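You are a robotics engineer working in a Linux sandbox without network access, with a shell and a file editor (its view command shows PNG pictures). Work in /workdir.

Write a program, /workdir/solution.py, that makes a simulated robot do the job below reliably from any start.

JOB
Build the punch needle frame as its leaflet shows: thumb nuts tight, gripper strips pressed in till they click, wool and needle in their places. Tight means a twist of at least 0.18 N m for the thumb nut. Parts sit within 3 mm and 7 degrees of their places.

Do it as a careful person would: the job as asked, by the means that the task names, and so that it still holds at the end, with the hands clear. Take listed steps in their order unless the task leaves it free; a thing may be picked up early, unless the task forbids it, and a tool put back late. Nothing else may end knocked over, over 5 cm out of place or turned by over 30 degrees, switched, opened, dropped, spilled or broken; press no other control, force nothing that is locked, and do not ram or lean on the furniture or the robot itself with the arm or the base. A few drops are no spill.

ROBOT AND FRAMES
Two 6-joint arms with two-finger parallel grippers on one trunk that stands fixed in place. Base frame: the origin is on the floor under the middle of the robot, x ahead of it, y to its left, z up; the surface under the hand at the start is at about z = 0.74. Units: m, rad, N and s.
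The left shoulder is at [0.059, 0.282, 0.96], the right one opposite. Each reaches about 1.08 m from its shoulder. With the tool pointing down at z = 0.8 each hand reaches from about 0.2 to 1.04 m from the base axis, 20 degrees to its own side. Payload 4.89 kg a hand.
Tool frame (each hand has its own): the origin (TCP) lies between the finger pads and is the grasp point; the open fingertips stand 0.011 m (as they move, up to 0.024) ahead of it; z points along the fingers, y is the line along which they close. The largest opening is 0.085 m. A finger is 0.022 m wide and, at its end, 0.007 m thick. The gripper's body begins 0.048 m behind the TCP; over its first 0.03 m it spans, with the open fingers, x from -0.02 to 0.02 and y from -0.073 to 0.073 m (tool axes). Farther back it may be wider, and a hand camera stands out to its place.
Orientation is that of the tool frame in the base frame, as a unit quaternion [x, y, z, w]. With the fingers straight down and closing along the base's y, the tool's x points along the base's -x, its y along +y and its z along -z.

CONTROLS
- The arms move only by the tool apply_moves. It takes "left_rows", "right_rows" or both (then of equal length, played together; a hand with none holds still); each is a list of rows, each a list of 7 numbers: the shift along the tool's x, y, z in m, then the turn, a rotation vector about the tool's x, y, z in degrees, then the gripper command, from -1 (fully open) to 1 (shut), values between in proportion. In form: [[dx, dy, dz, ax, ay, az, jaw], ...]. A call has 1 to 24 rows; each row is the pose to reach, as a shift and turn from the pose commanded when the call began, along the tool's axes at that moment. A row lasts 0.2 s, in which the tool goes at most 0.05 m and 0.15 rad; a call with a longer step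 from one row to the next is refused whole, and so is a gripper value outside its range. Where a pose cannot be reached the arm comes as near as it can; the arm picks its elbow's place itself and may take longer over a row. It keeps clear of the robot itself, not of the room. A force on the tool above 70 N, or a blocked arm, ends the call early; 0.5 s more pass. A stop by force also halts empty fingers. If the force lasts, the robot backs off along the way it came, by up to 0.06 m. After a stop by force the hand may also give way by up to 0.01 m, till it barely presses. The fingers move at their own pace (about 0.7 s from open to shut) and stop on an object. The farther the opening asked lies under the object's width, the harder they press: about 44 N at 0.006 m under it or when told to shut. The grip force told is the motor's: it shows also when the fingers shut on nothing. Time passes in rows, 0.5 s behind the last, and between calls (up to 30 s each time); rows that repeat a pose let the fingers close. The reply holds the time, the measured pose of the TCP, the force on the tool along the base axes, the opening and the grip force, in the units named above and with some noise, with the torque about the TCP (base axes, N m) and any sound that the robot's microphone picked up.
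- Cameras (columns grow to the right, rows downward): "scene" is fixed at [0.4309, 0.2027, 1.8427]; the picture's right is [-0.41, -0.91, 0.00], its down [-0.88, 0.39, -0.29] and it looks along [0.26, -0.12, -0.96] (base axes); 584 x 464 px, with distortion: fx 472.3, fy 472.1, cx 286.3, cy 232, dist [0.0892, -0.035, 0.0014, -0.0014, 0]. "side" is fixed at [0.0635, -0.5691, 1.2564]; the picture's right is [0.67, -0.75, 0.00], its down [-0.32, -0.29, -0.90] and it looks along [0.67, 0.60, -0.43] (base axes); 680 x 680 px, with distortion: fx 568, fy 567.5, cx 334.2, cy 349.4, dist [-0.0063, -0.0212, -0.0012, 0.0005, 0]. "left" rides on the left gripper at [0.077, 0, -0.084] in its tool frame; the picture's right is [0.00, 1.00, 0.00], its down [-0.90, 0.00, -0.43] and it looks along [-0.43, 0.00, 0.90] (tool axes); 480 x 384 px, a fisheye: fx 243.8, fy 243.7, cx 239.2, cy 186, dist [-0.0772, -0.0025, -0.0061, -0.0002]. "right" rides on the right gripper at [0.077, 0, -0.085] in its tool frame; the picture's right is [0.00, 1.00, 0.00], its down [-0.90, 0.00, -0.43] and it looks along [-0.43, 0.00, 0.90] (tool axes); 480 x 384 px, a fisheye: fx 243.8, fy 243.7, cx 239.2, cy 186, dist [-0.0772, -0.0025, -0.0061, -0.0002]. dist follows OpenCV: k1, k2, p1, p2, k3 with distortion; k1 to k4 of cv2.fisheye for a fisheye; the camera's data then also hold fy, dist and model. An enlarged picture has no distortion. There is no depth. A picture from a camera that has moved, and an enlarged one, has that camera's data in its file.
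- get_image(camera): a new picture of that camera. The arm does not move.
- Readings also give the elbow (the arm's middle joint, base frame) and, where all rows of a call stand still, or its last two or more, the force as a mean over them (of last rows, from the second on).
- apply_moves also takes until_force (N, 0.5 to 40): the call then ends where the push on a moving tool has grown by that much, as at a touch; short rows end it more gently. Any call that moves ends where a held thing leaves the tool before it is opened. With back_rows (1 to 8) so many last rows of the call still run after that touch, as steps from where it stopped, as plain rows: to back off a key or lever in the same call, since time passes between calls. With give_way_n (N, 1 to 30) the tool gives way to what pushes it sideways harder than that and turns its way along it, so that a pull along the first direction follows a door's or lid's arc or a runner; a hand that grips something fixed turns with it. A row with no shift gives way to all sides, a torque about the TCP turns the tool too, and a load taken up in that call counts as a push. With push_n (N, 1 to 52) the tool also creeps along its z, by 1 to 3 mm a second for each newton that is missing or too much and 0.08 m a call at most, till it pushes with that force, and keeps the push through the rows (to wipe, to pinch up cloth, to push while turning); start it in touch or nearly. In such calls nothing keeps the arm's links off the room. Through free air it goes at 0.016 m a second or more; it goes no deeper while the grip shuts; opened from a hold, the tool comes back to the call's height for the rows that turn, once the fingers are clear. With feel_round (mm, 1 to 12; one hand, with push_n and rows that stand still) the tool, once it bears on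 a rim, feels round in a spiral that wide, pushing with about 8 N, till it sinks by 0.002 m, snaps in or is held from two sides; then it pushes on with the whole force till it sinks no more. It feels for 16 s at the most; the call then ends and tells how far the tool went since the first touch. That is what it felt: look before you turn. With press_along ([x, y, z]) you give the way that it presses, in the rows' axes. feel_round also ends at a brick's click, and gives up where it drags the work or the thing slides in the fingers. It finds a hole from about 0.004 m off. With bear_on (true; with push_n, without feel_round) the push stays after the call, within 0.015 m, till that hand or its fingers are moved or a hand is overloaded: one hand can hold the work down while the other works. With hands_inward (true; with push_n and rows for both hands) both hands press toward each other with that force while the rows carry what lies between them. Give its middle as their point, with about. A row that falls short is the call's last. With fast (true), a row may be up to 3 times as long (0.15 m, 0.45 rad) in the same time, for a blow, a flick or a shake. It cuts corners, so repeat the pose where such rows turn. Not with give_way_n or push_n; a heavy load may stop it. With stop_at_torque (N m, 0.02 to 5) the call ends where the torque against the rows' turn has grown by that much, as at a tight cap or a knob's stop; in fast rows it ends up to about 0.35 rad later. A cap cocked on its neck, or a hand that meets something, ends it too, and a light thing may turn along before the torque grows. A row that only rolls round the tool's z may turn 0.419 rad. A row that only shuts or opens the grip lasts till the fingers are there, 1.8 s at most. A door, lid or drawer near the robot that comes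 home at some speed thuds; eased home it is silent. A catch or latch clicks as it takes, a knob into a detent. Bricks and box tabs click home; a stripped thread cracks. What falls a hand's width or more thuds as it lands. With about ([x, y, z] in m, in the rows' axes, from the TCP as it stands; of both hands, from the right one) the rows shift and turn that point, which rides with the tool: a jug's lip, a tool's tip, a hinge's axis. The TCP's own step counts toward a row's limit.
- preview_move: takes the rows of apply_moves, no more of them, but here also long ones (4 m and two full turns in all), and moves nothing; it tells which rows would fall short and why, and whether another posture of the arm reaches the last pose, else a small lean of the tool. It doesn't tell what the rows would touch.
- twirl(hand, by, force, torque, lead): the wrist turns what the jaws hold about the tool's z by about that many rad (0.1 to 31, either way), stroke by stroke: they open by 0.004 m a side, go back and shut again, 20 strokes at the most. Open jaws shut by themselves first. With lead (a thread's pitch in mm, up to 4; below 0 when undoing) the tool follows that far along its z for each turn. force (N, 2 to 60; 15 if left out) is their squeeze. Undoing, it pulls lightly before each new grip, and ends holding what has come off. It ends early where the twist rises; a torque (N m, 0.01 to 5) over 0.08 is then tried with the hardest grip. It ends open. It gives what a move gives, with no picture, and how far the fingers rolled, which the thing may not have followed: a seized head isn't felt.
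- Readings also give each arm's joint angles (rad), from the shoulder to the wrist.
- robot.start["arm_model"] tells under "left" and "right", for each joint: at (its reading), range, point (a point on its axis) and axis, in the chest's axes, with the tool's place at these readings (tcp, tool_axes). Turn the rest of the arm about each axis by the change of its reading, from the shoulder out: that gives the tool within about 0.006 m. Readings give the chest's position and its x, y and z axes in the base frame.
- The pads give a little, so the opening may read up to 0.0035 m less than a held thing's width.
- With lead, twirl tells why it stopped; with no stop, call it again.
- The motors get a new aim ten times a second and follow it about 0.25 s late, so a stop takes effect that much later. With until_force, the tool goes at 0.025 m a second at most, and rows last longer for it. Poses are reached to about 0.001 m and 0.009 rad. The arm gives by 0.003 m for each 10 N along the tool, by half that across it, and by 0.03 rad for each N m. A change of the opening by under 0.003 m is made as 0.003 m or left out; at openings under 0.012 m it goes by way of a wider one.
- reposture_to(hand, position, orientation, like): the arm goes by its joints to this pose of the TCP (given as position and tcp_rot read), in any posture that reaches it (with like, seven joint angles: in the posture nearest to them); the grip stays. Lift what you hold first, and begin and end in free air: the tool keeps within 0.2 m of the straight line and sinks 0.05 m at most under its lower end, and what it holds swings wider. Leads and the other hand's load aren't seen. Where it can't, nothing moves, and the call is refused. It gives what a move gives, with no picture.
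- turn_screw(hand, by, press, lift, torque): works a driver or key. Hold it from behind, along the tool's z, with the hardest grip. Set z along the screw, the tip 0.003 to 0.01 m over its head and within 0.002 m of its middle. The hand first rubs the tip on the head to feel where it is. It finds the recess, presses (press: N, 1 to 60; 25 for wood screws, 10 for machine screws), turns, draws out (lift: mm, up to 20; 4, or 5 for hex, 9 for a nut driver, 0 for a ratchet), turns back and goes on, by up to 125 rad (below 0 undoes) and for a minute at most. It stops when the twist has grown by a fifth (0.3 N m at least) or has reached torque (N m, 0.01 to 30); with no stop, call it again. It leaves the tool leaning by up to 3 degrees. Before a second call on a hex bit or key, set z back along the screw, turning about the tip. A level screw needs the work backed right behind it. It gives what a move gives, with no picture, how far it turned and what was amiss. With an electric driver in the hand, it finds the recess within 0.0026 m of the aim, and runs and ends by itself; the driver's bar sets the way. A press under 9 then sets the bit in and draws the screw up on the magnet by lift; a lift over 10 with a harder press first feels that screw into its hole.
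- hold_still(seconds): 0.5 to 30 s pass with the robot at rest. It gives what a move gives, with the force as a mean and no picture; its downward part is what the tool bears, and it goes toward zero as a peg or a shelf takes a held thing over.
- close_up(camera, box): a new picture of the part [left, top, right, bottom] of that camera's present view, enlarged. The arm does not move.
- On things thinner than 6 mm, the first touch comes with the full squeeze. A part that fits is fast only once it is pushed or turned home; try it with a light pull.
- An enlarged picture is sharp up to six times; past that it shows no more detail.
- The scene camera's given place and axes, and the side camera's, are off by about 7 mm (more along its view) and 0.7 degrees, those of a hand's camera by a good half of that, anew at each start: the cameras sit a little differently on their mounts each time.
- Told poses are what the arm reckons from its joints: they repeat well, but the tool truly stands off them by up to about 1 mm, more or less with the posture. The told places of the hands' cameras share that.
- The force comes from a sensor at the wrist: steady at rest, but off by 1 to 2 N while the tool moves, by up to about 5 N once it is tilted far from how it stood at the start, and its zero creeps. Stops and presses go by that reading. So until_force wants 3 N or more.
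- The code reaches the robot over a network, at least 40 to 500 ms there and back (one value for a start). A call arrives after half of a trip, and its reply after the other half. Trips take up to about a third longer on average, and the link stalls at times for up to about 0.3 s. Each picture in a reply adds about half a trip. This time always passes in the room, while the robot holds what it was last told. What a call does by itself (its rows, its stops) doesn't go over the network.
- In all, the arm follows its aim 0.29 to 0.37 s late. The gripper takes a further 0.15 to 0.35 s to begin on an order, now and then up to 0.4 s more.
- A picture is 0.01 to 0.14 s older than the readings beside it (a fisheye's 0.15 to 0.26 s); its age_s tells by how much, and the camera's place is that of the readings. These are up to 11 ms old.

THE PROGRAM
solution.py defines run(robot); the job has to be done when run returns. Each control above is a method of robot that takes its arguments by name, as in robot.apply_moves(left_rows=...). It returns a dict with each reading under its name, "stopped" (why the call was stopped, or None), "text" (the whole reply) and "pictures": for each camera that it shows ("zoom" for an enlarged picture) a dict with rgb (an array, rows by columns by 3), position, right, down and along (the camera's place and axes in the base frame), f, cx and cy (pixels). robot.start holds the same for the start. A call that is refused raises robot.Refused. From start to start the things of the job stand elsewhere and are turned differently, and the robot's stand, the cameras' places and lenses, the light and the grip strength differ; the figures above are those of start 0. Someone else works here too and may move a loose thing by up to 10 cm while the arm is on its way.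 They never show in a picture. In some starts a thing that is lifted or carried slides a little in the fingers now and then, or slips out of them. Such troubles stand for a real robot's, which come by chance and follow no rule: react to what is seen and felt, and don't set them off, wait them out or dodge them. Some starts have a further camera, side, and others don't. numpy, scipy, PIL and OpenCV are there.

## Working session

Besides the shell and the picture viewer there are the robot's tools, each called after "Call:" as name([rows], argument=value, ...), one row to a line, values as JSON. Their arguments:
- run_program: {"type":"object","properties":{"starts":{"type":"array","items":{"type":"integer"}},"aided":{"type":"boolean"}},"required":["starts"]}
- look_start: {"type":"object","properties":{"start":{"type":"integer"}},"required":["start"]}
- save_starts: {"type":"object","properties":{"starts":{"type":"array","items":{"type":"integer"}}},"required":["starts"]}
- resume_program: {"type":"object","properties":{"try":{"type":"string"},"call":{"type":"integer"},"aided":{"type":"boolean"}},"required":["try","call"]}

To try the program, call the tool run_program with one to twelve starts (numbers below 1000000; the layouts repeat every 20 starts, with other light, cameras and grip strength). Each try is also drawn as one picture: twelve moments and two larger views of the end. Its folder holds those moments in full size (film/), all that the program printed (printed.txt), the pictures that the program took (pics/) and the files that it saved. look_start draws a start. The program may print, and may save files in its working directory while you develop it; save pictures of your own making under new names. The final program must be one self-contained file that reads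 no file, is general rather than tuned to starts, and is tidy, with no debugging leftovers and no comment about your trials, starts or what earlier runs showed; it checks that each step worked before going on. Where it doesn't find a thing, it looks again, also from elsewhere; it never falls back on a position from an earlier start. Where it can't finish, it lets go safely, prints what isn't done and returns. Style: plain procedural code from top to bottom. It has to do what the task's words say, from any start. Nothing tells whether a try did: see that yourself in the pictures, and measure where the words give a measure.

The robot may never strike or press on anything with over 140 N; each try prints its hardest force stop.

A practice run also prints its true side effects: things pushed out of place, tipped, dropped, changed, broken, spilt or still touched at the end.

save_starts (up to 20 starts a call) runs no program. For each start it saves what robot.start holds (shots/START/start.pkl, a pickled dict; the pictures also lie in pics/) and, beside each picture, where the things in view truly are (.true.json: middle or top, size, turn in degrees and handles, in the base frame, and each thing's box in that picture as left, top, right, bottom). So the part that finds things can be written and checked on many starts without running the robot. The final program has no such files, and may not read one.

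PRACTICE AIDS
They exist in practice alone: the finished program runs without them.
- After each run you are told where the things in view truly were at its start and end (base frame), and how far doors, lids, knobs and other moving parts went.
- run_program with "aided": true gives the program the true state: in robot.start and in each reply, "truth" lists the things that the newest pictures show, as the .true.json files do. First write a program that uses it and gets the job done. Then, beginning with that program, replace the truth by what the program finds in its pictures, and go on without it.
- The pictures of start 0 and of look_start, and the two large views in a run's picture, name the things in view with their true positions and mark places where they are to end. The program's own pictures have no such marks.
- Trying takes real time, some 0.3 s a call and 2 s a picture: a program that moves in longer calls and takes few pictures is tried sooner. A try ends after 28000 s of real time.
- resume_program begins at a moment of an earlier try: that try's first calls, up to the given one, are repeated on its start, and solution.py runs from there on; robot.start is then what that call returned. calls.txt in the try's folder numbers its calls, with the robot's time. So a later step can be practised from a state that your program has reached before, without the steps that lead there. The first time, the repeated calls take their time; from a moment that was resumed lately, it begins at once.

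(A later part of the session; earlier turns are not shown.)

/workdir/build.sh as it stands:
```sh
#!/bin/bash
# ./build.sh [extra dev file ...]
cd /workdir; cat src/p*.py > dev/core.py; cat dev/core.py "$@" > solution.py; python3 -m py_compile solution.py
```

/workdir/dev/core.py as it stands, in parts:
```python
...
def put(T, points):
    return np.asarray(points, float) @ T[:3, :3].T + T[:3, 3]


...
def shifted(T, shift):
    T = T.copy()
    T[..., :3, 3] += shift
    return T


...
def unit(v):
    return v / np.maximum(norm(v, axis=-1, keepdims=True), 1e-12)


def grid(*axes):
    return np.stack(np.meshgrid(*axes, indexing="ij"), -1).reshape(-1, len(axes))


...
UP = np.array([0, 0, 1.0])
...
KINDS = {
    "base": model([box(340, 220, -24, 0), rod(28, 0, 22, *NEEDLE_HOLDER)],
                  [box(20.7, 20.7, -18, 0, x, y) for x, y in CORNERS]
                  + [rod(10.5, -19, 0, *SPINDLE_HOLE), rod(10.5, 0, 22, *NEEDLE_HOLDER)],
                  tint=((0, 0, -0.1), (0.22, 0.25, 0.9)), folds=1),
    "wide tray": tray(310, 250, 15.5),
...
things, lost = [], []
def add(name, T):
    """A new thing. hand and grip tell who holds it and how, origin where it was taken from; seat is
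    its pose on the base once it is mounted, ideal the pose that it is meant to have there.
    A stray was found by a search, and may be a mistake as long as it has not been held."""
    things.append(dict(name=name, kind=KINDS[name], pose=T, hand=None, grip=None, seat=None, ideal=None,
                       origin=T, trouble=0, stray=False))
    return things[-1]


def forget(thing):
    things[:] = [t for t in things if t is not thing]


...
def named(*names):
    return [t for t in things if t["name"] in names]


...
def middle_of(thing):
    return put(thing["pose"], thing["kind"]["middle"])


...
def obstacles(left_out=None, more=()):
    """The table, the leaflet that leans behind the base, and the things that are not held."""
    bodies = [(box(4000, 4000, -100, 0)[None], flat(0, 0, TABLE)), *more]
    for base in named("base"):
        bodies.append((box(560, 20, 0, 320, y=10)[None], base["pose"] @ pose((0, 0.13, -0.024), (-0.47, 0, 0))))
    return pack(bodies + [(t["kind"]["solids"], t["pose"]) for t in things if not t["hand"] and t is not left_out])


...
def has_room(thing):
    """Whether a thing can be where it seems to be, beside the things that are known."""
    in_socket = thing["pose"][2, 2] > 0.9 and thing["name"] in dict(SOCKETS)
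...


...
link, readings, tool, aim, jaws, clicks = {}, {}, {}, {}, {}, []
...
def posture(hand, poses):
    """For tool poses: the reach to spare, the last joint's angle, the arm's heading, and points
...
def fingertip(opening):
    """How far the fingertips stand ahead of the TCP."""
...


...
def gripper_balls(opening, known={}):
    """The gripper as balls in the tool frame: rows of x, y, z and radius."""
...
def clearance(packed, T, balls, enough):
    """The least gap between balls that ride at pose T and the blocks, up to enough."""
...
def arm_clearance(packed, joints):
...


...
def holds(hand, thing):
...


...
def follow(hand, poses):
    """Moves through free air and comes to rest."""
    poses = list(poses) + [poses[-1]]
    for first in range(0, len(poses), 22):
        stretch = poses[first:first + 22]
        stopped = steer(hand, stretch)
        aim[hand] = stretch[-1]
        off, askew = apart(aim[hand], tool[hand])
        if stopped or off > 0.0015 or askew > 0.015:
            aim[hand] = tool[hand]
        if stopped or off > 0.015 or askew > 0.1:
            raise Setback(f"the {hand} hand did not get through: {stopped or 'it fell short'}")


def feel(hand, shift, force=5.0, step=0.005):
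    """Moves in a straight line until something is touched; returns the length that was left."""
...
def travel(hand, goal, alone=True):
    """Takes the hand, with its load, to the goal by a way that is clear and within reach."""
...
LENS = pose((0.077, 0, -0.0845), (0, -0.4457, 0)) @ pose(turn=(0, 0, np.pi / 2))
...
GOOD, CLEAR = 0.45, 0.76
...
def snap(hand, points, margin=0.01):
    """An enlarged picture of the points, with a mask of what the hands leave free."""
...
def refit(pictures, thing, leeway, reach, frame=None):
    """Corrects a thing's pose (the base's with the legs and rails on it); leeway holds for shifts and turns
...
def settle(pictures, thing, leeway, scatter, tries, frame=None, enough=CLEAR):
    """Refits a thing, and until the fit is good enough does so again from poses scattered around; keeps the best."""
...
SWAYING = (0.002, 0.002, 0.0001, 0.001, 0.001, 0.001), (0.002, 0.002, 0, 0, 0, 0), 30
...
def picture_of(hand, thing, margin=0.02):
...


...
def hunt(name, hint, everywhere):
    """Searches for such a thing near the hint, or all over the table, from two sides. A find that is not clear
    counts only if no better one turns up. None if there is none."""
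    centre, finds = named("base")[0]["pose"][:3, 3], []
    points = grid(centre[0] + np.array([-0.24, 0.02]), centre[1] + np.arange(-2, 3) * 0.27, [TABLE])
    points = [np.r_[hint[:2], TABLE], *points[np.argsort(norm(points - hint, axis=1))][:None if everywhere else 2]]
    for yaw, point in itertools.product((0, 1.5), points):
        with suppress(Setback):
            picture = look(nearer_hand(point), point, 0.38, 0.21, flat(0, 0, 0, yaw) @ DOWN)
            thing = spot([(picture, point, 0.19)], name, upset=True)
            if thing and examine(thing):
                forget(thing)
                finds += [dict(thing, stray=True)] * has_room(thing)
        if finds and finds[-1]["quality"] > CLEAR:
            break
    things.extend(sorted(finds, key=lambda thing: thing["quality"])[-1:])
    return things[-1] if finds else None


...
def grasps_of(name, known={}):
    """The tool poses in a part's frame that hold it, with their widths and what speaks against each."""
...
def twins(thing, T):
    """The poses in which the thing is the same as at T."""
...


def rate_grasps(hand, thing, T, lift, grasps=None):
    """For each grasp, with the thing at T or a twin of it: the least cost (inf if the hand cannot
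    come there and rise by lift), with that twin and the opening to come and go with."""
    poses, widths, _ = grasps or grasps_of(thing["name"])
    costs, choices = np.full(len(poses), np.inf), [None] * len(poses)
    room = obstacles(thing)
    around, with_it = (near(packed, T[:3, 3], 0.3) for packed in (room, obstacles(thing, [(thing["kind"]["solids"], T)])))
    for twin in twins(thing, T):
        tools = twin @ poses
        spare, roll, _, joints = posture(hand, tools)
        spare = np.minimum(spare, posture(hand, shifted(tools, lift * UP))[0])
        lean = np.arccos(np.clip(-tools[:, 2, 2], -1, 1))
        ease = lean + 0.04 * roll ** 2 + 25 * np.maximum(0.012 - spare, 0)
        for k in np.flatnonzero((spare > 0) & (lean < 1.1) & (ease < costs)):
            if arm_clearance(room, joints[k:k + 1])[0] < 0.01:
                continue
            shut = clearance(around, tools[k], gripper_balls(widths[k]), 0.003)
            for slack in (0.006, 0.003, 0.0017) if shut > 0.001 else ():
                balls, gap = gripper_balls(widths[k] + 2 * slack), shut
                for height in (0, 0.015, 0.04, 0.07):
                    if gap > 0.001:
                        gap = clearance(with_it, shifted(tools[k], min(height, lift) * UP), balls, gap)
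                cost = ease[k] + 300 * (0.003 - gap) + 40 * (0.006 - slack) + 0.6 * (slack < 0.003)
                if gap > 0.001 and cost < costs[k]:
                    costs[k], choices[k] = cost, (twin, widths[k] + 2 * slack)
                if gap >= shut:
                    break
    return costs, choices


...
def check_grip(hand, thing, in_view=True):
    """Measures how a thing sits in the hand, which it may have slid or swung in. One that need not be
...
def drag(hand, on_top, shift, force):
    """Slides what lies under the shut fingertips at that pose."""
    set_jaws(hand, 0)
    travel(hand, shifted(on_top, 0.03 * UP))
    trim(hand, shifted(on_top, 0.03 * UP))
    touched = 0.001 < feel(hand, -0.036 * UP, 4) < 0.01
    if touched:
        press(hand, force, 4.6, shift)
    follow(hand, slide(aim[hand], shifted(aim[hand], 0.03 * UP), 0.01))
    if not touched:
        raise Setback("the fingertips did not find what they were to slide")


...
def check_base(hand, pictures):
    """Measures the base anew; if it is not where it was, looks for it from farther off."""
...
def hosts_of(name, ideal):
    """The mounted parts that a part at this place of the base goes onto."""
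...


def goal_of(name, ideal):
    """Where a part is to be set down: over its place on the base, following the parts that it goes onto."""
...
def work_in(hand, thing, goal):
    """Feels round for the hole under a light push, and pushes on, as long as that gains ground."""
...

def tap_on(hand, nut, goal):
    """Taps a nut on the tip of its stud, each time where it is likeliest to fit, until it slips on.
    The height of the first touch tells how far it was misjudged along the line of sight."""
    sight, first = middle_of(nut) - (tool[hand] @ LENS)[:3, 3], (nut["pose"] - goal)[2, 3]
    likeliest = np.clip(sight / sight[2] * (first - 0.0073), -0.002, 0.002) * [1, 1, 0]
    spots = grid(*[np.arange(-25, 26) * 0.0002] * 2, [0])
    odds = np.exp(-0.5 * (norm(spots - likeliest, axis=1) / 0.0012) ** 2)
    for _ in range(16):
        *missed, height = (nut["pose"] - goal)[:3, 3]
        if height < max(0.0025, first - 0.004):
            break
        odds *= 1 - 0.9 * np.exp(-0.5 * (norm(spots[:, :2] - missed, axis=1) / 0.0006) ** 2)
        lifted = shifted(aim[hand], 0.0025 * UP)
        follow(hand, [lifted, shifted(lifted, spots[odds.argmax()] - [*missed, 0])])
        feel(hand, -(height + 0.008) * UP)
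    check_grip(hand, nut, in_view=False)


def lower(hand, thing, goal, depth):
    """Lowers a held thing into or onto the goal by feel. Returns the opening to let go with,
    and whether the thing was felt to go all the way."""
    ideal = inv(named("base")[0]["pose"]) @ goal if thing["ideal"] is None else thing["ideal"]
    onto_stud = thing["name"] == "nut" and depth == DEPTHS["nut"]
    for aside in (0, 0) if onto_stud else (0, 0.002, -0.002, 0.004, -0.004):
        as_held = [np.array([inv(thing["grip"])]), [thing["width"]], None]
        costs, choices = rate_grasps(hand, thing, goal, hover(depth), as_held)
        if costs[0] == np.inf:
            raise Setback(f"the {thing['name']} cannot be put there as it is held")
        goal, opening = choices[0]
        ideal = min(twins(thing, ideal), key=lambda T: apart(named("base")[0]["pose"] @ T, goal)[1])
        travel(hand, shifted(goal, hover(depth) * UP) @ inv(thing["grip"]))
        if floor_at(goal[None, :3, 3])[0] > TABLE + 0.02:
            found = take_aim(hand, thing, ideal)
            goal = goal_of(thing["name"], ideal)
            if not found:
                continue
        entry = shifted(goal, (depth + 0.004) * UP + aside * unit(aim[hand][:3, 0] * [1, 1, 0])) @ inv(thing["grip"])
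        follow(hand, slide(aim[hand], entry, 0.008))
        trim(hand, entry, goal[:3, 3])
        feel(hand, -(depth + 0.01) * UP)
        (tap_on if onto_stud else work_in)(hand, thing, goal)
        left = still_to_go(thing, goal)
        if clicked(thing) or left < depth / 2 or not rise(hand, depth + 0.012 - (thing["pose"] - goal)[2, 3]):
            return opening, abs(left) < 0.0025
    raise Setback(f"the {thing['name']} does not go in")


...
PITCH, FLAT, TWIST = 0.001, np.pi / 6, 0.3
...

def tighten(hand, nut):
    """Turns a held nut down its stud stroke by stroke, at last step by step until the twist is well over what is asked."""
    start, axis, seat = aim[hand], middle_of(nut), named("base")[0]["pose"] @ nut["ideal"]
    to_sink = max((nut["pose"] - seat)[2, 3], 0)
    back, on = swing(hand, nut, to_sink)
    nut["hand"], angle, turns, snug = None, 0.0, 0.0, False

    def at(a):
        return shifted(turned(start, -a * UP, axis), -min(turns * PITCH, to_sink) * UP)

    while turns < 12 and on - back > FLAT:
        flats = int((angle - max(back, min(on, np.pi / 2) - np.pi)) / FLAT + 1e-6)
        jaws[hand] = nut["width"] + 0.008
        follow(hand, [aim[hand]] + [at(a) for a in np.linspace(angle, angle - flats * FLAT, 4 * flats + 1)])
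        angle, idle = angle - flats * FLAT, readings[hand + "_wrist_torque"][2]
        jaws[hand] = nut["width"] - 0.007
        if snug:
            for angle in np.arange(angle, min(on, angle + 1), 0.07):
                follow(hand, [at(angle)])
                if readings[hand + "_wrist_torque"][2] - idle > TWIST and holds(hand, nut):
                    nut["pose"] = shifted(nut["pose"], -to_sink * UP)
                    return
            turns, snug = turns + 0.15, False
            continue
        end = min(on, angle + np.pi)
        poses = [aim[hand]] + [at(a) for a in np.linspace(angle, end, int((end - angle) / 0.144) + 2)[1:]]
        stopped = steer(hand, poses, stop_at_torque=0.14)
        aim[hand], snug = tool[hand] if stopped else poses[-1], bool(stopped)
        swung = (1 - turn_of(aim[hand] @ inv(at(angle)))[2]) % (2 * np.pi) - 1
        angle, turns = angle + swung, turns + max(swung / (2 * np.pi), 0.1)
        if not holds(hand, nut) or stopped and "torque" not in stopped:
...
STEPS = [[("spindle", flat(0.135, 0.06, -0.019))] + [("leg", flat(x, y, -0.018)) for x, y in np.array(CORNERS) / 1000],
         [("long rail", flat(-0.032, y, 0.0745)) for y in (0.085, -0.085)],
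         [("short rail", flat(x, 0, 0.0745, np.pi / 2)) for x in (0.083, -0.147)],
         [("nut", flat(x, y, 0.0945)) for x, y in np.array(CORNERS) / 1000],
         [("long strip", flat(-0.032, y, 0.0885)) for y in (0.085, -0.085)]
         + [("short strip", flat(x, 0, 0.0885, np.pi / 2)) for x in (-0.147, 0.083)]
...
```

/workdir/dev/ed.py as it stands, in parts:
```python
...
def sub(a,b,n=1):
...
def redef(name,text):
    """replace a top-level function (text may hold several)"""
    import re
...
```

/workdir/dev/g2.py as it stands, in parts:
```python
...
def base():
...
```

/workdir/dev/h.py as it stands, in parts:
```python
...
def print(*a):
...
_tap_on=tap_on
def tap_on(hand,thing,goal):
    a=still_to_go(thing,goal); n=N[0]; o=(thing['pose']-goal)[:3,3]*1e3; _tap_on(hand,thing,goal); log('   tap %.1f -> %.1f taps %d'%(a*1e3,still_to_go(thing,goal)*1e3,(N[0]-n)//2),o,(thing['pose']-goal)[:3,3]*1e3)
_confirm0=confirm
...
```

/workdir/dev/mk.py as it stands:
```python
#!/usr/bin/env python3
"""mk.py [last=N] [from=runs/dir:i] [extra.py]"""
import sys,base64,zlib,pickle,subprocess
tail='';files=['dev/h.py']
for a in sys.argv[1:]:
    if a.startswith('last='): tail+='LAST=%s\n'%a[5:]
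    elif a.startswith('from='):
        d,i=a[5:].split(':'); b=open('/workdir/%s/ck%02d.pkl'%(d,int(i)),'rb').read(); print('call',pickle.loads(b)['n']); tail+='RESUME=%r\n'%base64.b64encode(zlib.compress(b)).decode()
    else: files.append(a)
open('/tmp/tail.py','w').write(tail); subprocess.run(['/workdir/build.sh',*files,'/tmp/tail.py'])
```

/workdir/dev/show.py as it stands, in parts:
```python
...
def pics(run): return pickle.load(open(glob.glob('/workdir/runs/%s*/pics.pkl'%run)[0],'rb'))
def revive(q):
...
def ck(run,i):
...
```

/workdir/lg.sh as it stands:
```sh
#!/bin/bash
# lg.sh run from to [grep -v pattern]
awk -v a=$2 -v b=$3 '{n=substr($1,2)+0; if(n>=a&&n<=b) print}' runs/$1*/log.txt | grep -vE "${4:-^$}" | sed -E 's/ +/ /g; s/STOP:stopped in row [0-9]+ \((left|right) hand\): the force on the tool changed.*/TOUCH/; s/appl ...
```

View /tmp/s.png

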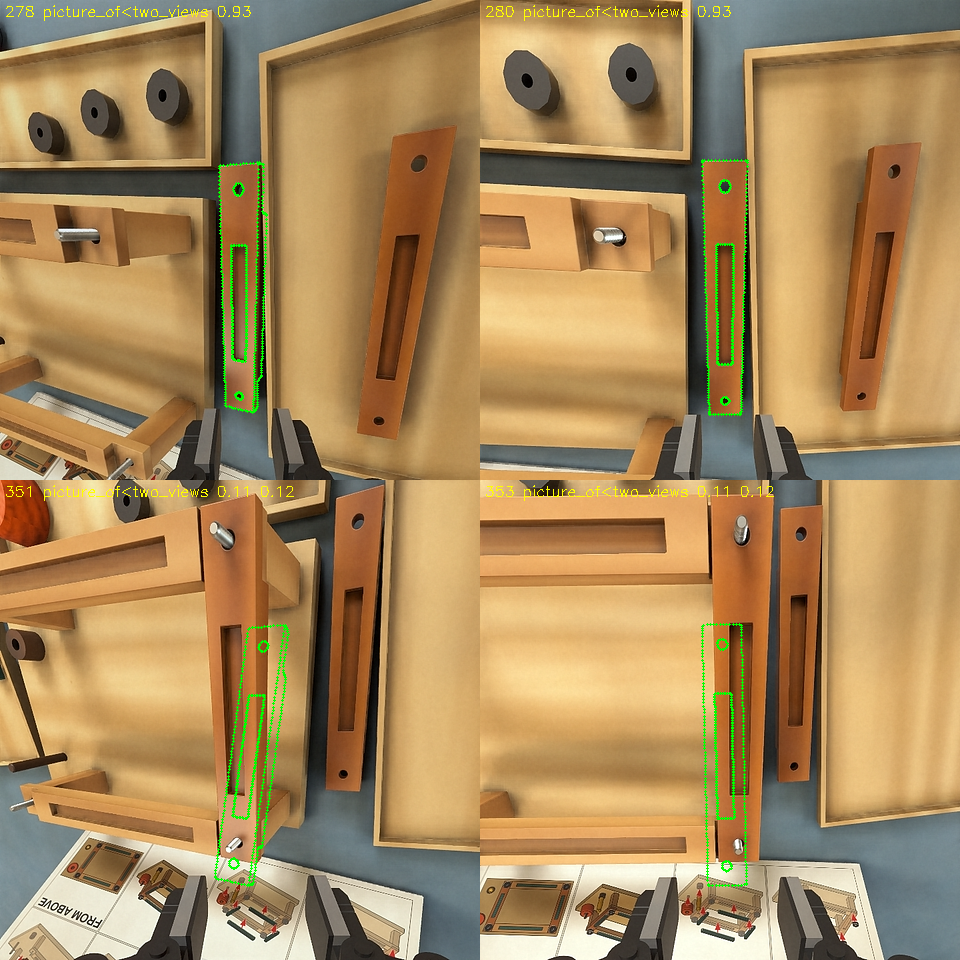

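```bash
cd /workdir && W=170 ./lg.sh 026_start106 463 503 "trim|relocate" | cut -c1-150; echo; W=170 ./lg.sh 026_start108 735 790 "trim|relocate" | cut -c1-150;  echo; W=170 ./lg.sh 026_start109 772 808 "trim|relocate" | cut -c1-150
```

```text
[465] tight [0.11, -0.05, 0.37] [3.5, -0.5, 2.3] calls 47
[471] fit check_base base 0.45 d [-1.2 0.2 0.3] [ 0 0 -7] at [765.5 162.1 764.3] 
[473] ! the base did not show where it was
[473] confirm nut True [1. 0.2 2.9]
[473] Setback: the base did not show where it was.
[475] fit check_base base 0.88 d [ 0.8 -0.3 -0.3] [ 0 0 -3] at [767.4 161.5 763.7] 
[483] == 9 nut
[487] fit examine nut 0.85 d [-0. 0.7 0.6] [0 0 0] at [850.6 310. 859. ] 
[490] fit take_hold nut 0.83 d [ 0.1 -0.3 -0.1] [0 0 0] at [850.8 309.7 858.9] 
[493] . left {'until_force': 5.0} p [851.5 310. 885.6] F [-0.5, -0.1, 0.2] M [0.02, -0.08, 0.03] w 39.6 g 0 
[494] closed w 27.6 g 26 [-0.6, -1.6, -0.1]
[496] . left {'stop_at_torque': 0.14} p [850.8 308.9 885.8] F [-0.7, -0.1, 0.0] M [0.15, -0.02, -0.35] w 27.2 g 23 STOP:stopped in row 4 (left hand): 
[499] tight [0.16, -0.03, 0.35] [0.9, 1.1, 0.4] calls 5

[736] . right {'until_force': 5.0} p [701.7 39.1 893.6] F [-0.7, -0.2, 1.1] M [0.04, -0.06, 0.01] w 0.0 g 36 TOUCH
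[737] . right {'push_n': 22} p [702.3 39. 893. ] F [-5.4, -3.6, 22.9] M [-0.02, 0.07, 0.06] w 0.0 g 35 
[738] . right {} p [702.4 39. 893.4] F [-2.6, -1.7, 9.9] M [0.03, -0.01, 0.04] w 0.0 g 35 
[739] . right {'push_n': 36} p [701.9 38.8 891.8] F [-8.5, -5.3, 36.1] M [-0.09, 0.13, 0.03] w 0.0 g 35 heard: snap
[740] . right {} p [702. 38.8 892. ] F [-3.8, -2.7, 16.1] M [-0.01, 0.04, 0.03] w 0.0 g 35 
[741] CHECKPOINT 15 3487s
[741] == 15 short strip
[745] fit examine short strip 0.53 d [-0.1 -0.5 1.3] [0 0 0] at [ 733.3 -316.4 753.3] 
[745] fit examine short strip 0.74 d [ 0. -0.3 1.2] [-36 -3 0] at [ 733.3 -316.8 754.8] 
[745] fit reconsider short strip 0.88 d [0. 0. 0.] [0 0 0] at [ 733. -310.7 747.4] 
[745] fit examine short strip 0.88 d [-0. -0. 0.] [0 0 0] at [ 733. -310.7 747.4] 
[745] plan short strip right cost 1.34 lean 15 open 24 grasp [ 6.7 0. 31.8] 1s
[748] fit take_hold short strip 0.99 d [ 0.1 0.7 -0.1] [ 0 0 -1] at [ 733.1 -310.1 745.9] 
[752] . right {'until_force': 5.0} p [ 726.2 -310.1 777.6] F [-0.3, 0.0, 0.2] M [0.02, -0.04, 0.01] w 23.9 g 0 
[753] closed w 12.1 g 26 [-0.3, -0.4, 0.2]
[754] . right {'until_force': 8} p [ 726.8 -310.2 827.5] F [-0.3, 0.1, -1.1] M [0.0, -0.09, -0.02] w 12.1 g 27 
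[755] fit check_grip short strip 0.76 d [-0.8 0.4 -0. ] [0 0 1] at [ 734.1 -309.5 795.8] 
[755] ! the short strip cannot be put there as it is held
[755] Setback: the short strip cannot be put there as it is held.
[756] . right {'until_force': 8} p [ 726.1 -310.5 910.1] F [-0.1, 0.0, -0.7] M [0.01, -0.05, -0.02] w 12.1 g 26 
[760] fit check_base base 0.83 d [ 0.7 1.8 -0.2] [ 0 0 -4] at [789.3 13. 763.8] 
[776] . right {'until_force': 5.0} p [ 726.1 -311.7 778.9] F [-0.1, 0.1, 0.1] M [0.02, -0.11, 0.01] w 12.1 g 26 TOUCH
[777] fit check_grip short strip 0.54 d [-0.3 -0. 0. ] [0 0 0] at [ 733.9 -310.8 747.4] 
[777] fit check_grip short strip 0.80 d [ 0. -0.1 0.8] [ 0 15 2] at [ 734. -310.8 746.6] 
[777] lower short strip 1.5 -> 1.2
[779] == 15 short strip
[783] fit examine short strip 0.97 d [ 0.2 -1. 0.7] [ 0 0 -6] at [ 723. -358.7 752.8] 
[783] fit examine short strip 0.97 d [-0. -0. 0.1] [0 0 0] at [ 723. -358.7 752.9] 
[783] plan short strip right pass cost 1.69 lean 0 open 28 grasp [ 16. -22.2 8. ] 4s
[786] fit take_hold short strip 0.80 d [ 0.5 0. -0.1] [ 0 0 -3] at [ 723.5 -358.7 751.9] 
[790] . right {'until_force': 5.0} p [ 740.4 -353.5 773.6] F [-0.7, 0.2, 0.3] M [-0.02, -0.08, 0.0] w 28.1 g 0 

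[775] fit examine short strip 0.82 d [0.5 0.4 0.3] [0 0 4] at [ 701.9 -135.7 752.4] 
[775] fit examine short strip 0.81 d [ 0. -0. 0.1] [0 0 0] at [ 700.5 -121.8 752.5] 
[775] plan short strip right pass cost 1.69 lean 0 open 28 grasp [-16. -22.2 8. ] 3s
[778] fit take_hold short strip 0.88 d [-0.5 0.1 0.2] [0 0 0] at [ 700. -121.7 752.2] 
[781] . right {'until_force': 5.0} p [ 716.8 -128.2 775. ] F [-0.6, -0.3, -1.0] M [0.05, -0.09, 0.02] w 28.0 g 0 
[783] ! the fingers missed the short strip
[783] closed w 28.0 g 0 [-0.5, -0.8, -0.7]
[783] Setback: the fingers missed the short strip.
[784] . right {'until_force': 8} p [ 716.4 -128.2 910. ] F [-0.6, -0.5, -1.9] M [0.08, -0.1, -0.01] w 28.0 g 0 
[787] fit check_base base 0.74 d [-0.7 1.6 -1.2] [0 0 0] at [784. 210.5 762.8] 
[795] == 16 short strip
[802] fit examine short strip 0.77 d [-0.4 0.6 1.1] [ 0 0 -3] at [761. -50.8 753.2] 
[802] fit examine short strip 0.72 d [-0. -0. 0.1] [0 0 0] at [761. -50.8 753.3] 
[802] fit examine short strip 0.85 d [ 0. -0.1 -0.1] [-26 0 1] at [761.1 -51. 753. ] 
[802] plan short strip right pass cost 1.69 lean 0 open 28 grasp [-16. -22.2 8. ] 3s
[805] fit take_hold short strip 0.81 d [0.1 0.1 0.3] [ 0 0 -1] at [761.1 -50.9 752.3] 
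```

```bash
cd /workdir && grep -h "fit take_aim leg" runs/026_*/log.txt | awk '{print $5}' | sort -n | tr '\n' ' '; echo; cat dev/t24.py | head -30; cat dev/show.py | head -50
```

```text
0.00 0.00 0.79 0.80 0.80 0.82 0.83 0.83 0.84 0.85 0.85 0.85 0.86 0.86 0.86 0.86 0.86 0.86 0.86 0.87 0.87 0.87 0.88 0.88 0.88 0.88 0.88 0.89 0.89 0.89 0.89 0.90 0.90 0.90 0.91 0.91 0.91 0.91 0.92 0.92 0.92 0.93 0.93 0.93 0.93 0.93 0.94 0.94 0.96 0.99 
import sys,time; sys.path.insert(0,'/workdir/dev')
from show import *
np.set_printoptions(precision=1,suppress=True,linewidth=200)
def desc(w):
    if not w: return None
    T=w['twin']@w['grasp']; return (w['hand'],'pass' if w['second'] else '','cost %.2f lean %d open %.0f'%(w['cost'],np.degrees(np.arccos(-T[2,2].clip(-1,1)))+.5,w['opening']*1e3),w['grasp'][:3,3]*1e3,w['goal'][:3,3]*1e3)
def case(th,ideal):
    level(th)
    t=time.time(); g=goal_of(th['name'],ideal); w=plan(th,g); print(th['name'],th['pose'][:3,3]*1e3,'plan',desc(w),'%.0fs'%(time.time()-t))
    if not w:
        t=time.time(); s=plan_slide(th); print('  slide',s and (s[0],s[1][:3,3]*1e3,s[1][:3,2],s[2]*1e3),'%.0fs'%(time.time()-t))
        if s: th['pose']=shifted(th['pose'],s[2]); print('  then',desc(plan(th,g)))
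ck('021_start76',99); case([t for t in named('long strip') if t['seat'] is None][0],STEPS[4][1][1])
S=ck('021_start76',13); fr=[t for t in things if t['seat'] is not None]
ck('021_start72',0); b=named('base')[0]; things[:]=[t for t in things if t['name'] not in ('leg','spindle','nut','long rail','short rail')]+fr; move(b,b['pose'])
for t in named('short strip'): case(t,STEPS[4][2][1])
ck('021_start73',99); case([t for t in named('nut') if t['seat'] is None][0],STEPS[3][0][1])
#!/usr/bin/env python3
"""show.py run n1 n2 ... : pictures of these calls with the best (green) and first (magenta) fits; -r raw; -a all things"""
import sys,glob,pickle; sys.path.insert(0,'/workdir/dev')
from core import *
import core
def pics(run): return pickle.load(open(glob.glob('/workdir/runs/%s*/pics.pkl'%run)[0],'rb'))
def revive(q):
    p=dict(q); p['rgb']=cv2.imdecode(q['jpg'],1); p['free']=cv2.imdecode(q['free'],0); p['maps']={}; p['smooth']=cv2.GaussianBlur(p['rgb'].astype(np.float32),(0,0),0.7)
    mount[p['hand']]=q['mount']; things[:]=[dict(t,kind=KINDS[t['name']]) for t in q['things']]; tool[p['hand']]=q['tool']
    if 'wood' in q: wood.update(q['wood'])
    return p
def over(im,p,name,T,col,s):
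    S=inv(eye_of(p))@T; e=outline(KINDS[name],inv(S)[:3,3]); at=pixels(p,put(S,e[:,:3]))
    for x,y in at:
        if abs(x)<2000 and abs(y)<2000: cv2.circle(im,(int((x+.5)*s),int((y+.5)*s)),1,col,-1)
def sheet(ims,cols,f='/tmp/s.png'):
    h=max(i.shape[0] for i in ims); w=max(i.shape[1] for i in ims); ims=[cv2.copyMakeBorder(i,0,h-i.shape[0],0,w-i.shape[1],0) for i in ims]
    while len(ims)%cols: ims.append(0*ims[0])
    cv2.imwrite(f,np.vstack([np.hstack(ims[i:i+cols]) for i in range(0,len(ims),cols)])[:,:,::-1])
if __name__=='__main__':
    P=pics(sys.argv[1]); ims=[]; ns=[int(a) for a in sys.argv[2:] if a.isdigit()]; s=1 if len(ns)>2 else 1.4
    for n in ns:
        q=min(P,key=lambda q:abs(q['n']-n)); p=revive(q); im=cv2.resize(p['rgb'],None,fx=s,fy=s)
        if '-a' in sys.argv:
            for t in things: over(im,p,t['name'],t['pose'],(0,255,255),s)
        if '-r' not in sys.argv:
            for name in {f[0] for f in q['fits']}-({'base'} if '-b' not in sys.argv else set()):
                F=[f for f in q['fits'] if f[0]==name]; over(im,p,name,max(F,key=lambda f:f[2])[1],(0,255,0),s)
        cv2.putText(im,'%d %s %s'%(q['n'],q['by'],' '.join('%.2f'%f[2] for f in q['fits'][:3])),(4,16),0,0.5,(255,255,0),1); ims.append(im)
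    sheet(ims,min(3,len(ims)) if len(ims)!=4 else 2)
def ck(run,i):
    S=pickle.load(open(glob.glob('/workdir/runs/%s*/ck%02d.pkl'%(run,i))[0],'rb')); things[:]=[dict(t,kind=KINDS[t['name']]) for t in S['things']]
    for d,k in((mount,'mount'),(wood,'wood'),(aim,'aim'),(jaws,'jaws'),(readings,'readings')): d.update(S[k])
    tool.update(aim); return S
```

```bash
cd /workdir && cat > dev/t40.py <<'E'
import sys,time; sys.path.insert(0,'/workdir/dev')
from show import *
np.set_printoptions(precision=4,suppress=True,linewidth=200)
P=pics('026_start108'); q=[q for q in P if q['n']==755][0]; ck('026_start108',15); p=revive(q)
th=[t for t in things if t['hand']][0]; g0=th['grip']
g=goal_of(th['name'],STEPS[4][2][1])
for grip in (g0, inv(q['tool'])@q['fits'][-1][1]):
  for tw in twins(th,g):
    T=tw@inv(grip); room=obstacles(th)
    print(T[:3,3],T[:3,2],'spare',posture('right',np.array([T,shifted(T,0.038*UP),shifted(T,0.043*UP)]))[:2],'clear',clearance(room,T,gripper_balls(0.012),0.01),[clearance(obstacles(th,[(th['kind']['solids'],g)]),T,gripper_balls(0.012+2*s),0.01) for s in (.006,.003,.0017)], arm_clearance(room,posture('right',T[None])[3]))
E
python3 dev/t40.py
```

```text
[0.7879 0.1598 0.886 ] [-0.2587 -0.011  -0.9659] spare (array([-0.0792, -0.0878, -0.089 ]), array([-2.6989, -2.6989, -2.6989])) clear 0.001181675133282031 [np.float64(0.001571976594281268), np.float64(0.001305108883285218), np.float64(0.0012363332696713049)] [0.1094]
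[0.7746 0.1592 0.886 ] [ 0.2585  0.0109 -0.966 ] spare (array([0.0403, 0.0327, 0.0316]), array([0.5127, 0.5127, 0.5127])) clear 0.0011816751332820448 [np.float64(0.0015719765942811977), np.float64(0.001305108883285225), np.float64(0.0012363332696713014)] [0.1091]
[0.7886 0.1603 0.8858] [-0.2585 -0.011  -0.966 ] spare (array([-0.08  , -0.0885, -0.0897]), array([-2.7002, -2.7002, -2.7002])) clear 0.0009650090437683566 [np.float64(0.001355126538286558), np.float64(0.001087423018714439), np.float64(0.0010190713631117354)] [0.1091]
[0.7738 0.1588 0.8858] [ 0.2583  0.0109 -0.966 ] spare (array([0.0411, 0.0335, 0.0324]), array([0.5113, 0.5113, 0.5113])) clear 0.0009650090437682933 [np.float64(0.0013551265382864696), np.float64(0.0010874230187144173), np.float64(0.0010190713631117042)] [0.1088]
```

```bash
cd /workdir/dev && cat ed.py && cat > /tmp/e1.py <<'E'
import sys; sys.path.insert(0,'/workdir/dev')
from ed import *
# planning margin
sub('''    come there and rise by lift), with that twin and the opening to come and go with."""
    poses, widths, _ = grasps or grasps_of(thing["name"])
''','''    come there and rise by lift), with that twin and the opening to come and go with.
    Grasps that are given are taken already, and need less room to spare."""
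    poses, widths, _ = grasps or grasps_of(thing["name"])
    needed = 0.0002 if grasps else 0.001
''')
sub('np.flatnonzero((spare > 0) & (lean < 1.1)','np.flatnonzero((spare > needed) & (lean < 1.1)')
sub('if shut > 0.001 else ():','if shut > needed else ():')
sub('''                    if gap > 0.001:
''','''                    if gap > needed:
''')
sub('if gap > 0.001 and cost < costs[k]:','if gap > needed and cost < costs[k]:')
# drag
sub('touched = 0.001 < feel(hand, -0.036 * UP, 4) < 0.01','touched = 0.001 < feel(hand, -0.04 * UP, 4) < 0.014')
# stray
sub('finds += [dict(thing, stray=True)] * has_room(thing)','finds += [dict(thing, stray=thing["quality"] < 0.85)] * has_room(thing)')
sub('A stray was found by a search, and may be a mistake as long as it has not been held.','A stray is an unclear find of a search, and may be a mistake as long as it has not been held.')
redef('take_aim','''def check_host(hand, host):
    """Measures a mounted part that another is to go onto; of a leg, the tip of its stud. False if it is not clear."""
    seen = dict(host, kind=KINDS["stud"]) if host["name"] == "leg" else dict(host)
    picture = picture_of(hand, seen, 0.01 if host["name"] == "leg" else 0.02)
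    forget(host)
    if host["name"] == "leg":
        score = settle([picture], seen, *SWAYING, enough=0.9)
    else:
        score = refit([picture], seen, (0.0005, 0.0005, 0.0002, 0.003, 0.003, 0.005), 0.0015)
    things.append(host)
    if score > GOOD:
        host.update(pose=seen["pose"], seat=inv(named("base")[0]["pose"]) @ seen["pose"])
    return score > CLEAR


def take_aim(hand, thing, ideal):
    """From above a place on the base: measures the held thing, the base and the parts there.
    False if the hand had to go away to find the base."""
    check_grip(hand, thing)
    picture = snap(hand, put(named("base")[0]["pose"] @ ideal, grid((-0.14, 0.14), (-0.14, 0.14), [0])), 0)
    if not check_base(hand, [picture]):
        return False
    for host in hosts_of(thing["name"], ideal):
        if not check_host(hand, host) and thing["name"] == "nut":
            out_of_the_way = shifted(aim[hand], -0.025 * unit(aim[hand][:3, 0] * [1, 1, 0]))
            if posture(hand, out_of_the_way[None])[0] > 0:
                travel(hand, out_of_the_way)
                check_host(hand, host)
    return True
''')
sub('def tap_on(hand, nut, goal):','def tap_on(hand, nut, goal, spread):')
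sub('/ 0.0012) ** 2)\n    for _ in range(16)','/ spread) ** 2)\n    for _ in range(16)')
sub('''    for aside in (0, 0) if onto_stud else (0, 0.002, -0.002, 0.004, -0.004):
''','''    for attempt, aside in enumerate((0, 0) if onto_stud else (0, 0.002, -0.002, 0.004, -0.004), 1):
''')
sub('''        (tap_on if onto_stud else work_in)(hand, thing, goal)
''','''        if onto_stud:
            tap_on(hand, thing, goal, 0.0012 * attempt)
        else:
            work_in(hand, thing, goal)
''')
sub('''    """Turns a held nut down its stud stroke by stroke, at last step by step until the twist is well over what is asked."""
    start, axis, seat = aim[hand], middle_of(nut), named("base")[0]["pose"] @ nut["ideal"]
    to_sink = max((nut["pose"] - seat)[2, 3], 0)
''','''    """Turns a held nut down its stud stroke by stroke, at last step by step until the twist is well over what is asked.
    The hand follows the nut down, but keeps its fingertips off the rail, where they would rub."""
    start, axis, seat = aim[hand], middle_of(nut), named("base")[0]["pose"] @ nut["ideal"]
    fingertips = put(start, gripper_balls(nut["width"])[:, :3])[:, 2].min() - 0.0008
    to_sink = min(max(nut["pose"][2, 3], seat[2, 3]), fingertips - 0.003) - seat[2, 3]
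''')
sub('''        angle, idle = angle - flats * FLAT, readings[hand + "_wrist_torque"][2]
''','''        angle, idle = angle - flats * FLAT, load_on(hand, axis)
''')
sub('''                if readings[hand + "_wrist_torque"][2] - idle > TWIST and holds(hand, nut):
                    nut["pose"] = shifted(nut["pose"], -to_sink * UP)
                    return
''','''                push, twist = load_on(hand, axis) - idle
                if twist > TWIST and push < 8 and holds(hand, nut):
                    nut["pose"] = shifted(nut["pose"], -to_sink * UP)
                    return
''')
sub('''def tighten(hand, nut):''','''def load_on(hand, point):
    """The upward force on a hand, and the torque about the upright through a point."""
    force, torque = readings[hand + "_contact_force"], readings[hand + "_wrist_torque"]
    return np.array([force[2], torque[2] + np.cross(tool[hand][:3, 3] - point, force)[2]])


def tighten(hand, nut):''')
E
python3 /tmp/e1.py; cd ..; sed -i 's/^def tap_on(hand,thing,goal):/def tap_on(hand,thing,goal,s):/; s/_tap_on(hand,thing,goal);/_tap_on(hand,thing,goal,s);/' dev/h.py; ./build.sh; python3 - <<'E'
import sys; sys.path.insert(0,'/workdir/dev')
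from core import *
b=gripper_balls(0.027); print(fingertip(0.027), b[:,2].max(), b[b[:,2].argmax()])
E
```

```text
import glob
def sub(a,b,n=1):
    fs=[f for f in glob.glob('/workdir/src/p*.py') if a in open(f).read()]
    assert len(fs)==1,(a,fs); s=open(fs[0]).read(); assert s.count(a)==n,(a,s.count(a)); open(fs[0],'w').write(s.replace(a,b))
def redef(name,text):
    """replace a top-level function (text may hold several)"""
    import re
    for f in glob.glob('/workdir/src/p*.py'):
        s=open(f).read(); m=re.search(r'^def %s\(.*?(?=^\S|\Z)'%name,s,re.S|re.M) if False else re.search(r'^def %s\(.*?\n(?=\n\n|\Z)'%name,s,re.S|re.M)
        if m: open(f,'w').write(s[:m.start()]+(text.strip('\n')+'\n' if text else '')+s[m.end()+(0 if text else 2):]); return
    raise KeyError(name)
0.023621775990613894 0.022821775990613895 [-0.0102     -0.0197      0.02282178  0.0008    ]
```

```bash
cd /workdir/dev && cat > /tmp/e2.py <<'E'
import sys; sys.path.insert(0,'/workdir/dev')
from ed import *
sub('''        if stopped or off > 0.0015 or askew > 0.015:
            aim[hand] = tool[hand]
''','''        if stopped or (off > 0.0015 or askew > 0.015) and norm(readings[hand + "_contact_force"]) < 4:
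            aim[hand] = tool[hand]
''')
redef('tap_on','''def tap_on(hand, nut, goal, spread):
    """Taps a nut on the tip of its stud, each time where it is likeliest to fit, until it slips on to the thread.
    The heights at which it touches tell how far it was misjudged along the line of sight."""
    sight, first = middle_of(nut) - (tool[hand] @ LENS)[:3, 3], (nut["pose"] - goal)[2, 3]
    sight = sight / sight[2]
    likeliest = np.clip(sight * (first - 0.008), -0.002, 0.002) * [1, 1, 0]
    spots = grid(*[np.arange(-25, 26) * 0.0002] * 2, [0])
    odds = np.exp(-0.5 * (norm(spots - likeliest, axis=1) / spread) ** 2)
    for _ in range(16):
        *missed, height = (nut["pose"] - goal)[:3, 3]
        if height < max(0.0025, first - 0.004):
            nut["pose"] = shifted(nut["pose"], sight * (0.0005 - height))
            nut["grip"] = inv(tool[hand]) @ nut["pose"]
            return
        odds *= 1 - 0.9 * np.exp(-0.5 * (norm(spots[:, :2] - missed, axis=1) / 0.0006) ** 2)
        lifted = shifted(aim[hand], 0.0025 * UP)
        follow(hand, [lifted, shifted(lifted, spots[odds.argmax()] - [*missed, 0])])
        feel(hand, -(height + 0.008) * UP)
''')
E
grep -n "0.0073" ../src/*.py; grep -h "tap " ../runs/02[1-6]*/log.txt | wc -l
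```

```text
../src/p4_job.py:203:    likeliest = np.clip(sight / sight[2] * (first - 0.0073), -0.002, 0.002) * [1, 1, 0]
50
```

```bash
cd /workdir/dev && sed -i 's/(first - 0.008), -0.002/(first - 0.0075), -0.002/; s/first - 0.004):/first - 0.0055):/' /tmp/e2.py && python3 /tmp/e2.py && cd .. && ./build.sh && grep -n "def tap_on" -A22 solution.py && python3 dev/mk.py from=runs/026_start105:11 last=12
```

```text
1601:def tap_on(hand, nut, goal, spread):
1602-    """Taps a nut on the tip of its stud, each time where it is likeliest to fit, until it slips on to the thread.
1603-    The heights at which it touches tell how far it was misjudged along the line of sight."""
1604-    sight, first = middle_of(nut) - (tool[hand] @ LENS)[:3, 3], (nut["pose"] - goal)[2, 3]
1605-    sight = sight / sight[2]
1606-    likeliest = np.clip(sight * (first - 0.0075), -0.002, 0.002) * [1, 1, 0]
1607-    spots = grid(*[np.arange(-25, 26) * 0.0002] * 2, [0])
1608-    odds = np.exp(-0.5 * (norm(spots - likeliest, axis=1) / spread) ** 2)
1609-    for _ in range(16):
1610-        *missed, height = (nut["pose"] - goal)[:3, 3]
1611-        if height < max(0.0025, first - 0.0055):
1612-            nut["pose"] = shifted(nut["pose"], sight * (0.0005 - height))
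1613-            nut["grip"] = inv(tool[hand]) @ nut["pose"]
1614-            return
1615-        odds *= 1 - 0.9 * np.exp(-0.5 * (norm(spots[:, :2] - missed, axis=1) / 0.0006) ** 2)
1616-        lifted = shifted(aim[hand], 0.0025 * UP)
1617-        follow(hand, [lifted, shifted(lifted, spots[odds.argmax()] - [*missed, 0])])
1618-        feel(hand, -(height + 0.008) * UP)
1619-
1620-
1621-def lower(hand, thing, goal, depth):
1622-    """Lowers a held thing into or onto the goal by feel. Returns the opening to let go with,
1623-    and whether the thing was felt to go all the way."""
call 685
```

Call:
resume_program(try="runs/026_start105", call=685)

```text
start 105: the program ran to its end; ended at 2239 s after 149 calls; force stops 0; side effects: none; picture: runs/027_start105/film.png
truly, at the start (base frame, m): frame base middle [0.631, 0.108, 0.763], turned -90.0 degrees; frame leg middle [0.47, -0.325, 0.813], turned -83.0 degrees; frame leg middle [0.541, -0.316, 0.813], turned -83.0 degrees; frame leg middle [0.613, -0.307, 0.813], turned -83.0 degrees; frame leg middle [0.684, -0.299, 0.813], turned -83.0 degrees; long rail middle [0.572, 0.541, 0.756], turned 7.0 degrees; long rail middle [0.579, 0.483, 0.756], turned 7.0 degrees; short rail middle [0.585, 0.426, 0.756], turned 7.0 degrees; short rail middle [0.592, 0.368, 0.756], turned 7.0 degrees; wool spindle middle [0.664, -0.2, 0.791], turned -83.0 degrees; rug wool cake middle [0.46, -0.01, 0.767], turned -90.0 degrees; rug needle middle [0.669, -0.245, 0.809], turned -83.0 degrees; thumb nut middle [0.46, 0.245, 0.754], turned -90.0 degrees; thumb nut middle [0.476, 0.119, 0.754], turned -135.0 degrees; thumb nut middle [0.402, 0.06, 0.748], turned -170.0 degrees; thumb nut middle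 [0.466, 0.182, 0.754], turned -162.0 degrees
truly, at the end (base frame, m): frame base middle [0.632, 0.108, 0.763], turned -90.0 degrees; frame leg middle [0.547, 0.024, 0.809], turned -92.0 degrees; frame leg middle [0.547, 0.254, 0.809], turned -1.0 degrees; frame leg middle [0.717, 0.025, 0.809], turned -91.0 degrees; frame leg middle [0.716, 0.255, 0.809], turned -2.0 degrees; long rail middle [0.546, 0.139, 0.849], turned -90.0 degrees; long rail middle [0.717, 0.141, 0.849], turned -90.0 degrees; short rail middle [0.631, 0.255, 0.849], turned 0.0 degrees; short rail middle [0.632, 0.024, 0.849], turned 0.0 degrees; wool spindle middle [0.692, -0.027, 0.787], turned -60.0 degrees; rug wool cake middle [0.46, -0.01, 0.767], turned -90.0 degrees; rug needle middle [0.669, -0.245, 0.809], turned -83.0 degrees; thumb nut middle [0.716, 0.255, 0.867], turned -111.0 degrees; thumb nut middle [0.717, 0.025, 0.867], turned 179.0 degrees; thumb nut middle [0.547, 0.024, 0.867], turned 139.0 degrees; thumb nut middle [0.547, 0.254, 0.867], turned -180.0 degrees
[833] DONE 13 3735s
```

```bash
cd /workdir; W=210 ./lg.sh 027_start105 686 835 | cut -c1-170 | grep -v "stop_at_torque.*g [0-9][0-9] *$" | head -70
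```

```text
[689] fit examine nut 0.95 d [ 1.9 0.5 -0.7] [0 0 0] at [467.4 182.3 745.2] 
[689] plan nut left cost 0.00 lean 0 open 39 grasp [-0. -0. 26.6] 1s
[692] fit take_hold nut 0.94 d [-0.1 -0. -0.1] [0 0 0] at [467.3 182.3 745.9] 
[694] trim [ 0.1 0. -0.3] [ 4. -4. -2.] -> [ 0.2 0.1 -0.1] [ 4. -4. -2.]
[695] . left {'until_force': 5.0} p [468. 182. 772.6] F [0.1, -0.1, 0.5] M [-0.02, -0.01, -0.03] w 39.2 g 0 
[696] closed w 27.2 g 32 [-0.3, 0.4, 0.5]
[697] . left {'until_force': 8} p [467.5 182.5 822.3] F [-0.4, -0.3, -0.2] M [-0.02, -0.09, -0.06] w 26.8 g 31 
[698] fit check_grip nut 0.85 d [-1.6 -0.1 -0.1] [0 0 0] at [469.2 182.3 795.8] 
[700] fit check_grip nut 0.65 d [-0.6 0.1 -0. ] [0 0 0] at [547.8 254.6 903.4] 
[700] fit check_grip nut 0.77 d [-0.8 -0. -0.4] [ 0 -21 0] at [548.8 254.6 903.9] 
[701] fit check_base base 0.84 d [-0.1 -0.7 -0.2] [ 0 0 -2] at [631.9 106.3 763.8] 
[702] fit check_host leg 0.90 d [0.8 1.1 0. ] [0 0 0] at [548. 254.6 745.7] 
[705] trim [ 0.4 0.3 -0.1] [ 2. -2.6 0.2] -> [ 0.4 0.3 -0.1] [ 2. -2.6 0.2]
[706] . left {'until_force': 5.0} p [545. 254.6 894.3] F [-0.9, 0.2, 1.6] M [-0.09, -0.1, -0.05] w 26.8 g 31 TOUCH
[708] . left {'until_force': 5.0} p [547.3 254.8 894.1] F [-0.3, -0.5, 1.8] M [0.03, -0.02, -0.05] w 26.8 g 31 TOUCH
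[710] . left {'until_force': 5.0} p [547.3 253.6 894.1] F [-0.3, 0.2, 1.4] M [-0.06, -0.04, -0.04] w 26.8 g 30 TOUCH
[712] . left {'until_force': 5.0} p [548.4 254.4 886.9] F [-0.2, 0.3, 1.2] M [-0.08, -0.06, -0.05] w 26.8 g 31 TOUCH
[712] tap 4.0 -> 0.5 taps 3 [-0.3 0. 4. ] [ 0.2 -0.2 0.5]
[747] . left {'stop_at_torque': 0.14} p [546.8 254.1 883.9] F [-1.3, -1.1, -0.5] M [-0.14, -0.08, -0.16] w 26.8 g 26 STOP:stopped in row 23 (left hand): the torque grew b
[751] . left {} p [546.8 254.7 884.9] F [-7.6, 0.3, 3.5] M [-0.05, 0.31, 0.1] w 27.2 g 26 
[752] . left {} p [547. 254.8 885. ] F [-7.8, 0.7, 2.8] M [-0.18, -0.03, 0.16] w 27.2 g 26 
[754] tight [0.08, 0.13, 0.27] [-5.4, -0.3, 0.7] calls 42
[760] fit check_base base 0.84 d [-0.4 0.1 0.5] [0 0 0] at [631.5 106.4 764.5] 
[760] fit confirm nut 0.85 d [ 0.1 0.1 -0.1] [0 0 0] at [547.7 254.8 859. ] 
[760] confirm nut True [1.5 0.1 0.3]
[760] CHECKPOINT 12 3124s
[760] == 12 nut
[764] fit examine nut 0.95 d [ 1.7 -0.1 0.4] [0 0 0] at [403.2 60.7 740.3] 
[764] plan nut left cost 0.01 lean 0 open 39 grasp [-0. -0. 26.6] 1s
[767] fit take_hold nut 0.96 d [ 0.4 -0. -0.1] [0 0 0] at [403.6 60.7 739.9] 
[770] trim [0.6 0.6 0.4] [0.1 0. 6.7] -> [-0.8 -0.7 -0.4] [ 0.1 0. -1.3]
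[771] . left {'until_force': 5.0} p [402.9 59.8 766.1] F [-0.3, -0.1, 0.5] M [-0.04, -0.06, -0.04] w 39.2 g 0 
[772] closed w 27.6 g 32 [-0.6, -0.3, 0.8]
[773] . left {'until_force': 8} p [403.5 60.1 816. ] F [-0.9, -0.4, 0.5] M [0.0, -0.16, -0.07] w 27.6 g 32 
[774] fit check_grip nut 0.85 d [-1.1 0.1 -0.1] [0 0 0] at [404.6 60.2 789.5] 
[776] fit check_grip nut 0.98 d [-0.3 0.2 -0. ] [0 0 0] at [547. 23.4 903.2] 
[777] fit check_base base 0.86 d [ 1.9 -0.2 0. ] [0 0 0] at [633.4 106.3 764. ] 
[778] fit check_host leg 0.93 d [0.7 0.4 0. ] [0 0 0] at [549. 23.8 746. ] 
[780] trim [ 0.2 0.3 -0.1] [ 1.4 6. -0.3] -> [0.2 0.3 0. ] [ 1.4 6. -0.3]
[781] . left {'until_force': 5.0} p [547.9 24.4 891.1] F [-0.4, 0.0, 1.3] M [-0.04, -0.06, -0.05] w 27.6 g 32 TOUCH
[781] tap 0.2 -> 0.5 taps 0 [0.4 0.2 0.1] [0.1 0.4 0.5]
[819] . left {'stop_at_torque': 0.14} p [547.6 24. 885.6] F [-1.8, 1.3, 0.3] M [0.01, -0.15, -0.16] w 26.8 g 26 STOP:stopped in row 4 (left hand): the torque grew by the 
[822] . left {} p [546.9 23.6 885.3] F [-7.2, 4.7, 1.4] M [-0.29, -0.08, 0.08] w 27.2 g 26 
[823] . left {} p [547. 23.6 885.4] F [-7.0, 4.0, 1.6] M [0.08, -0.06, 0.15] w 27.2 g 26 
[826] . left {} p [546.7 23.7 885.3] F [-8.3, 5.1, 3.5] M [-0.1, 0.17, 0.25] w 27.2 g 26 
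[827] . left {} p [546.8 23.8 885.3] F [-6.9, 4.0, 1.5] M [0.04, 0.01, 0.34] w 27.2 g 26 
[827] tight [0.04, 0.01, 0.34] [-6.9, 4.0, 1.5] calls 46
[833] fit check_base base 0.72 d [-0.3 -0.1 0.5] [0 0 1] at [633.1 106.2 764.5] 
[833] fit confirm nut 0.84 d [-0.1 1. 0.2] [0 0 0] at [548.5 24.7 859.1] 
[833] confirm nut True [1.5 0.2 0.6]
[833] CHECKPOINT 99 3735s
[833] DONE 13 3735s
```

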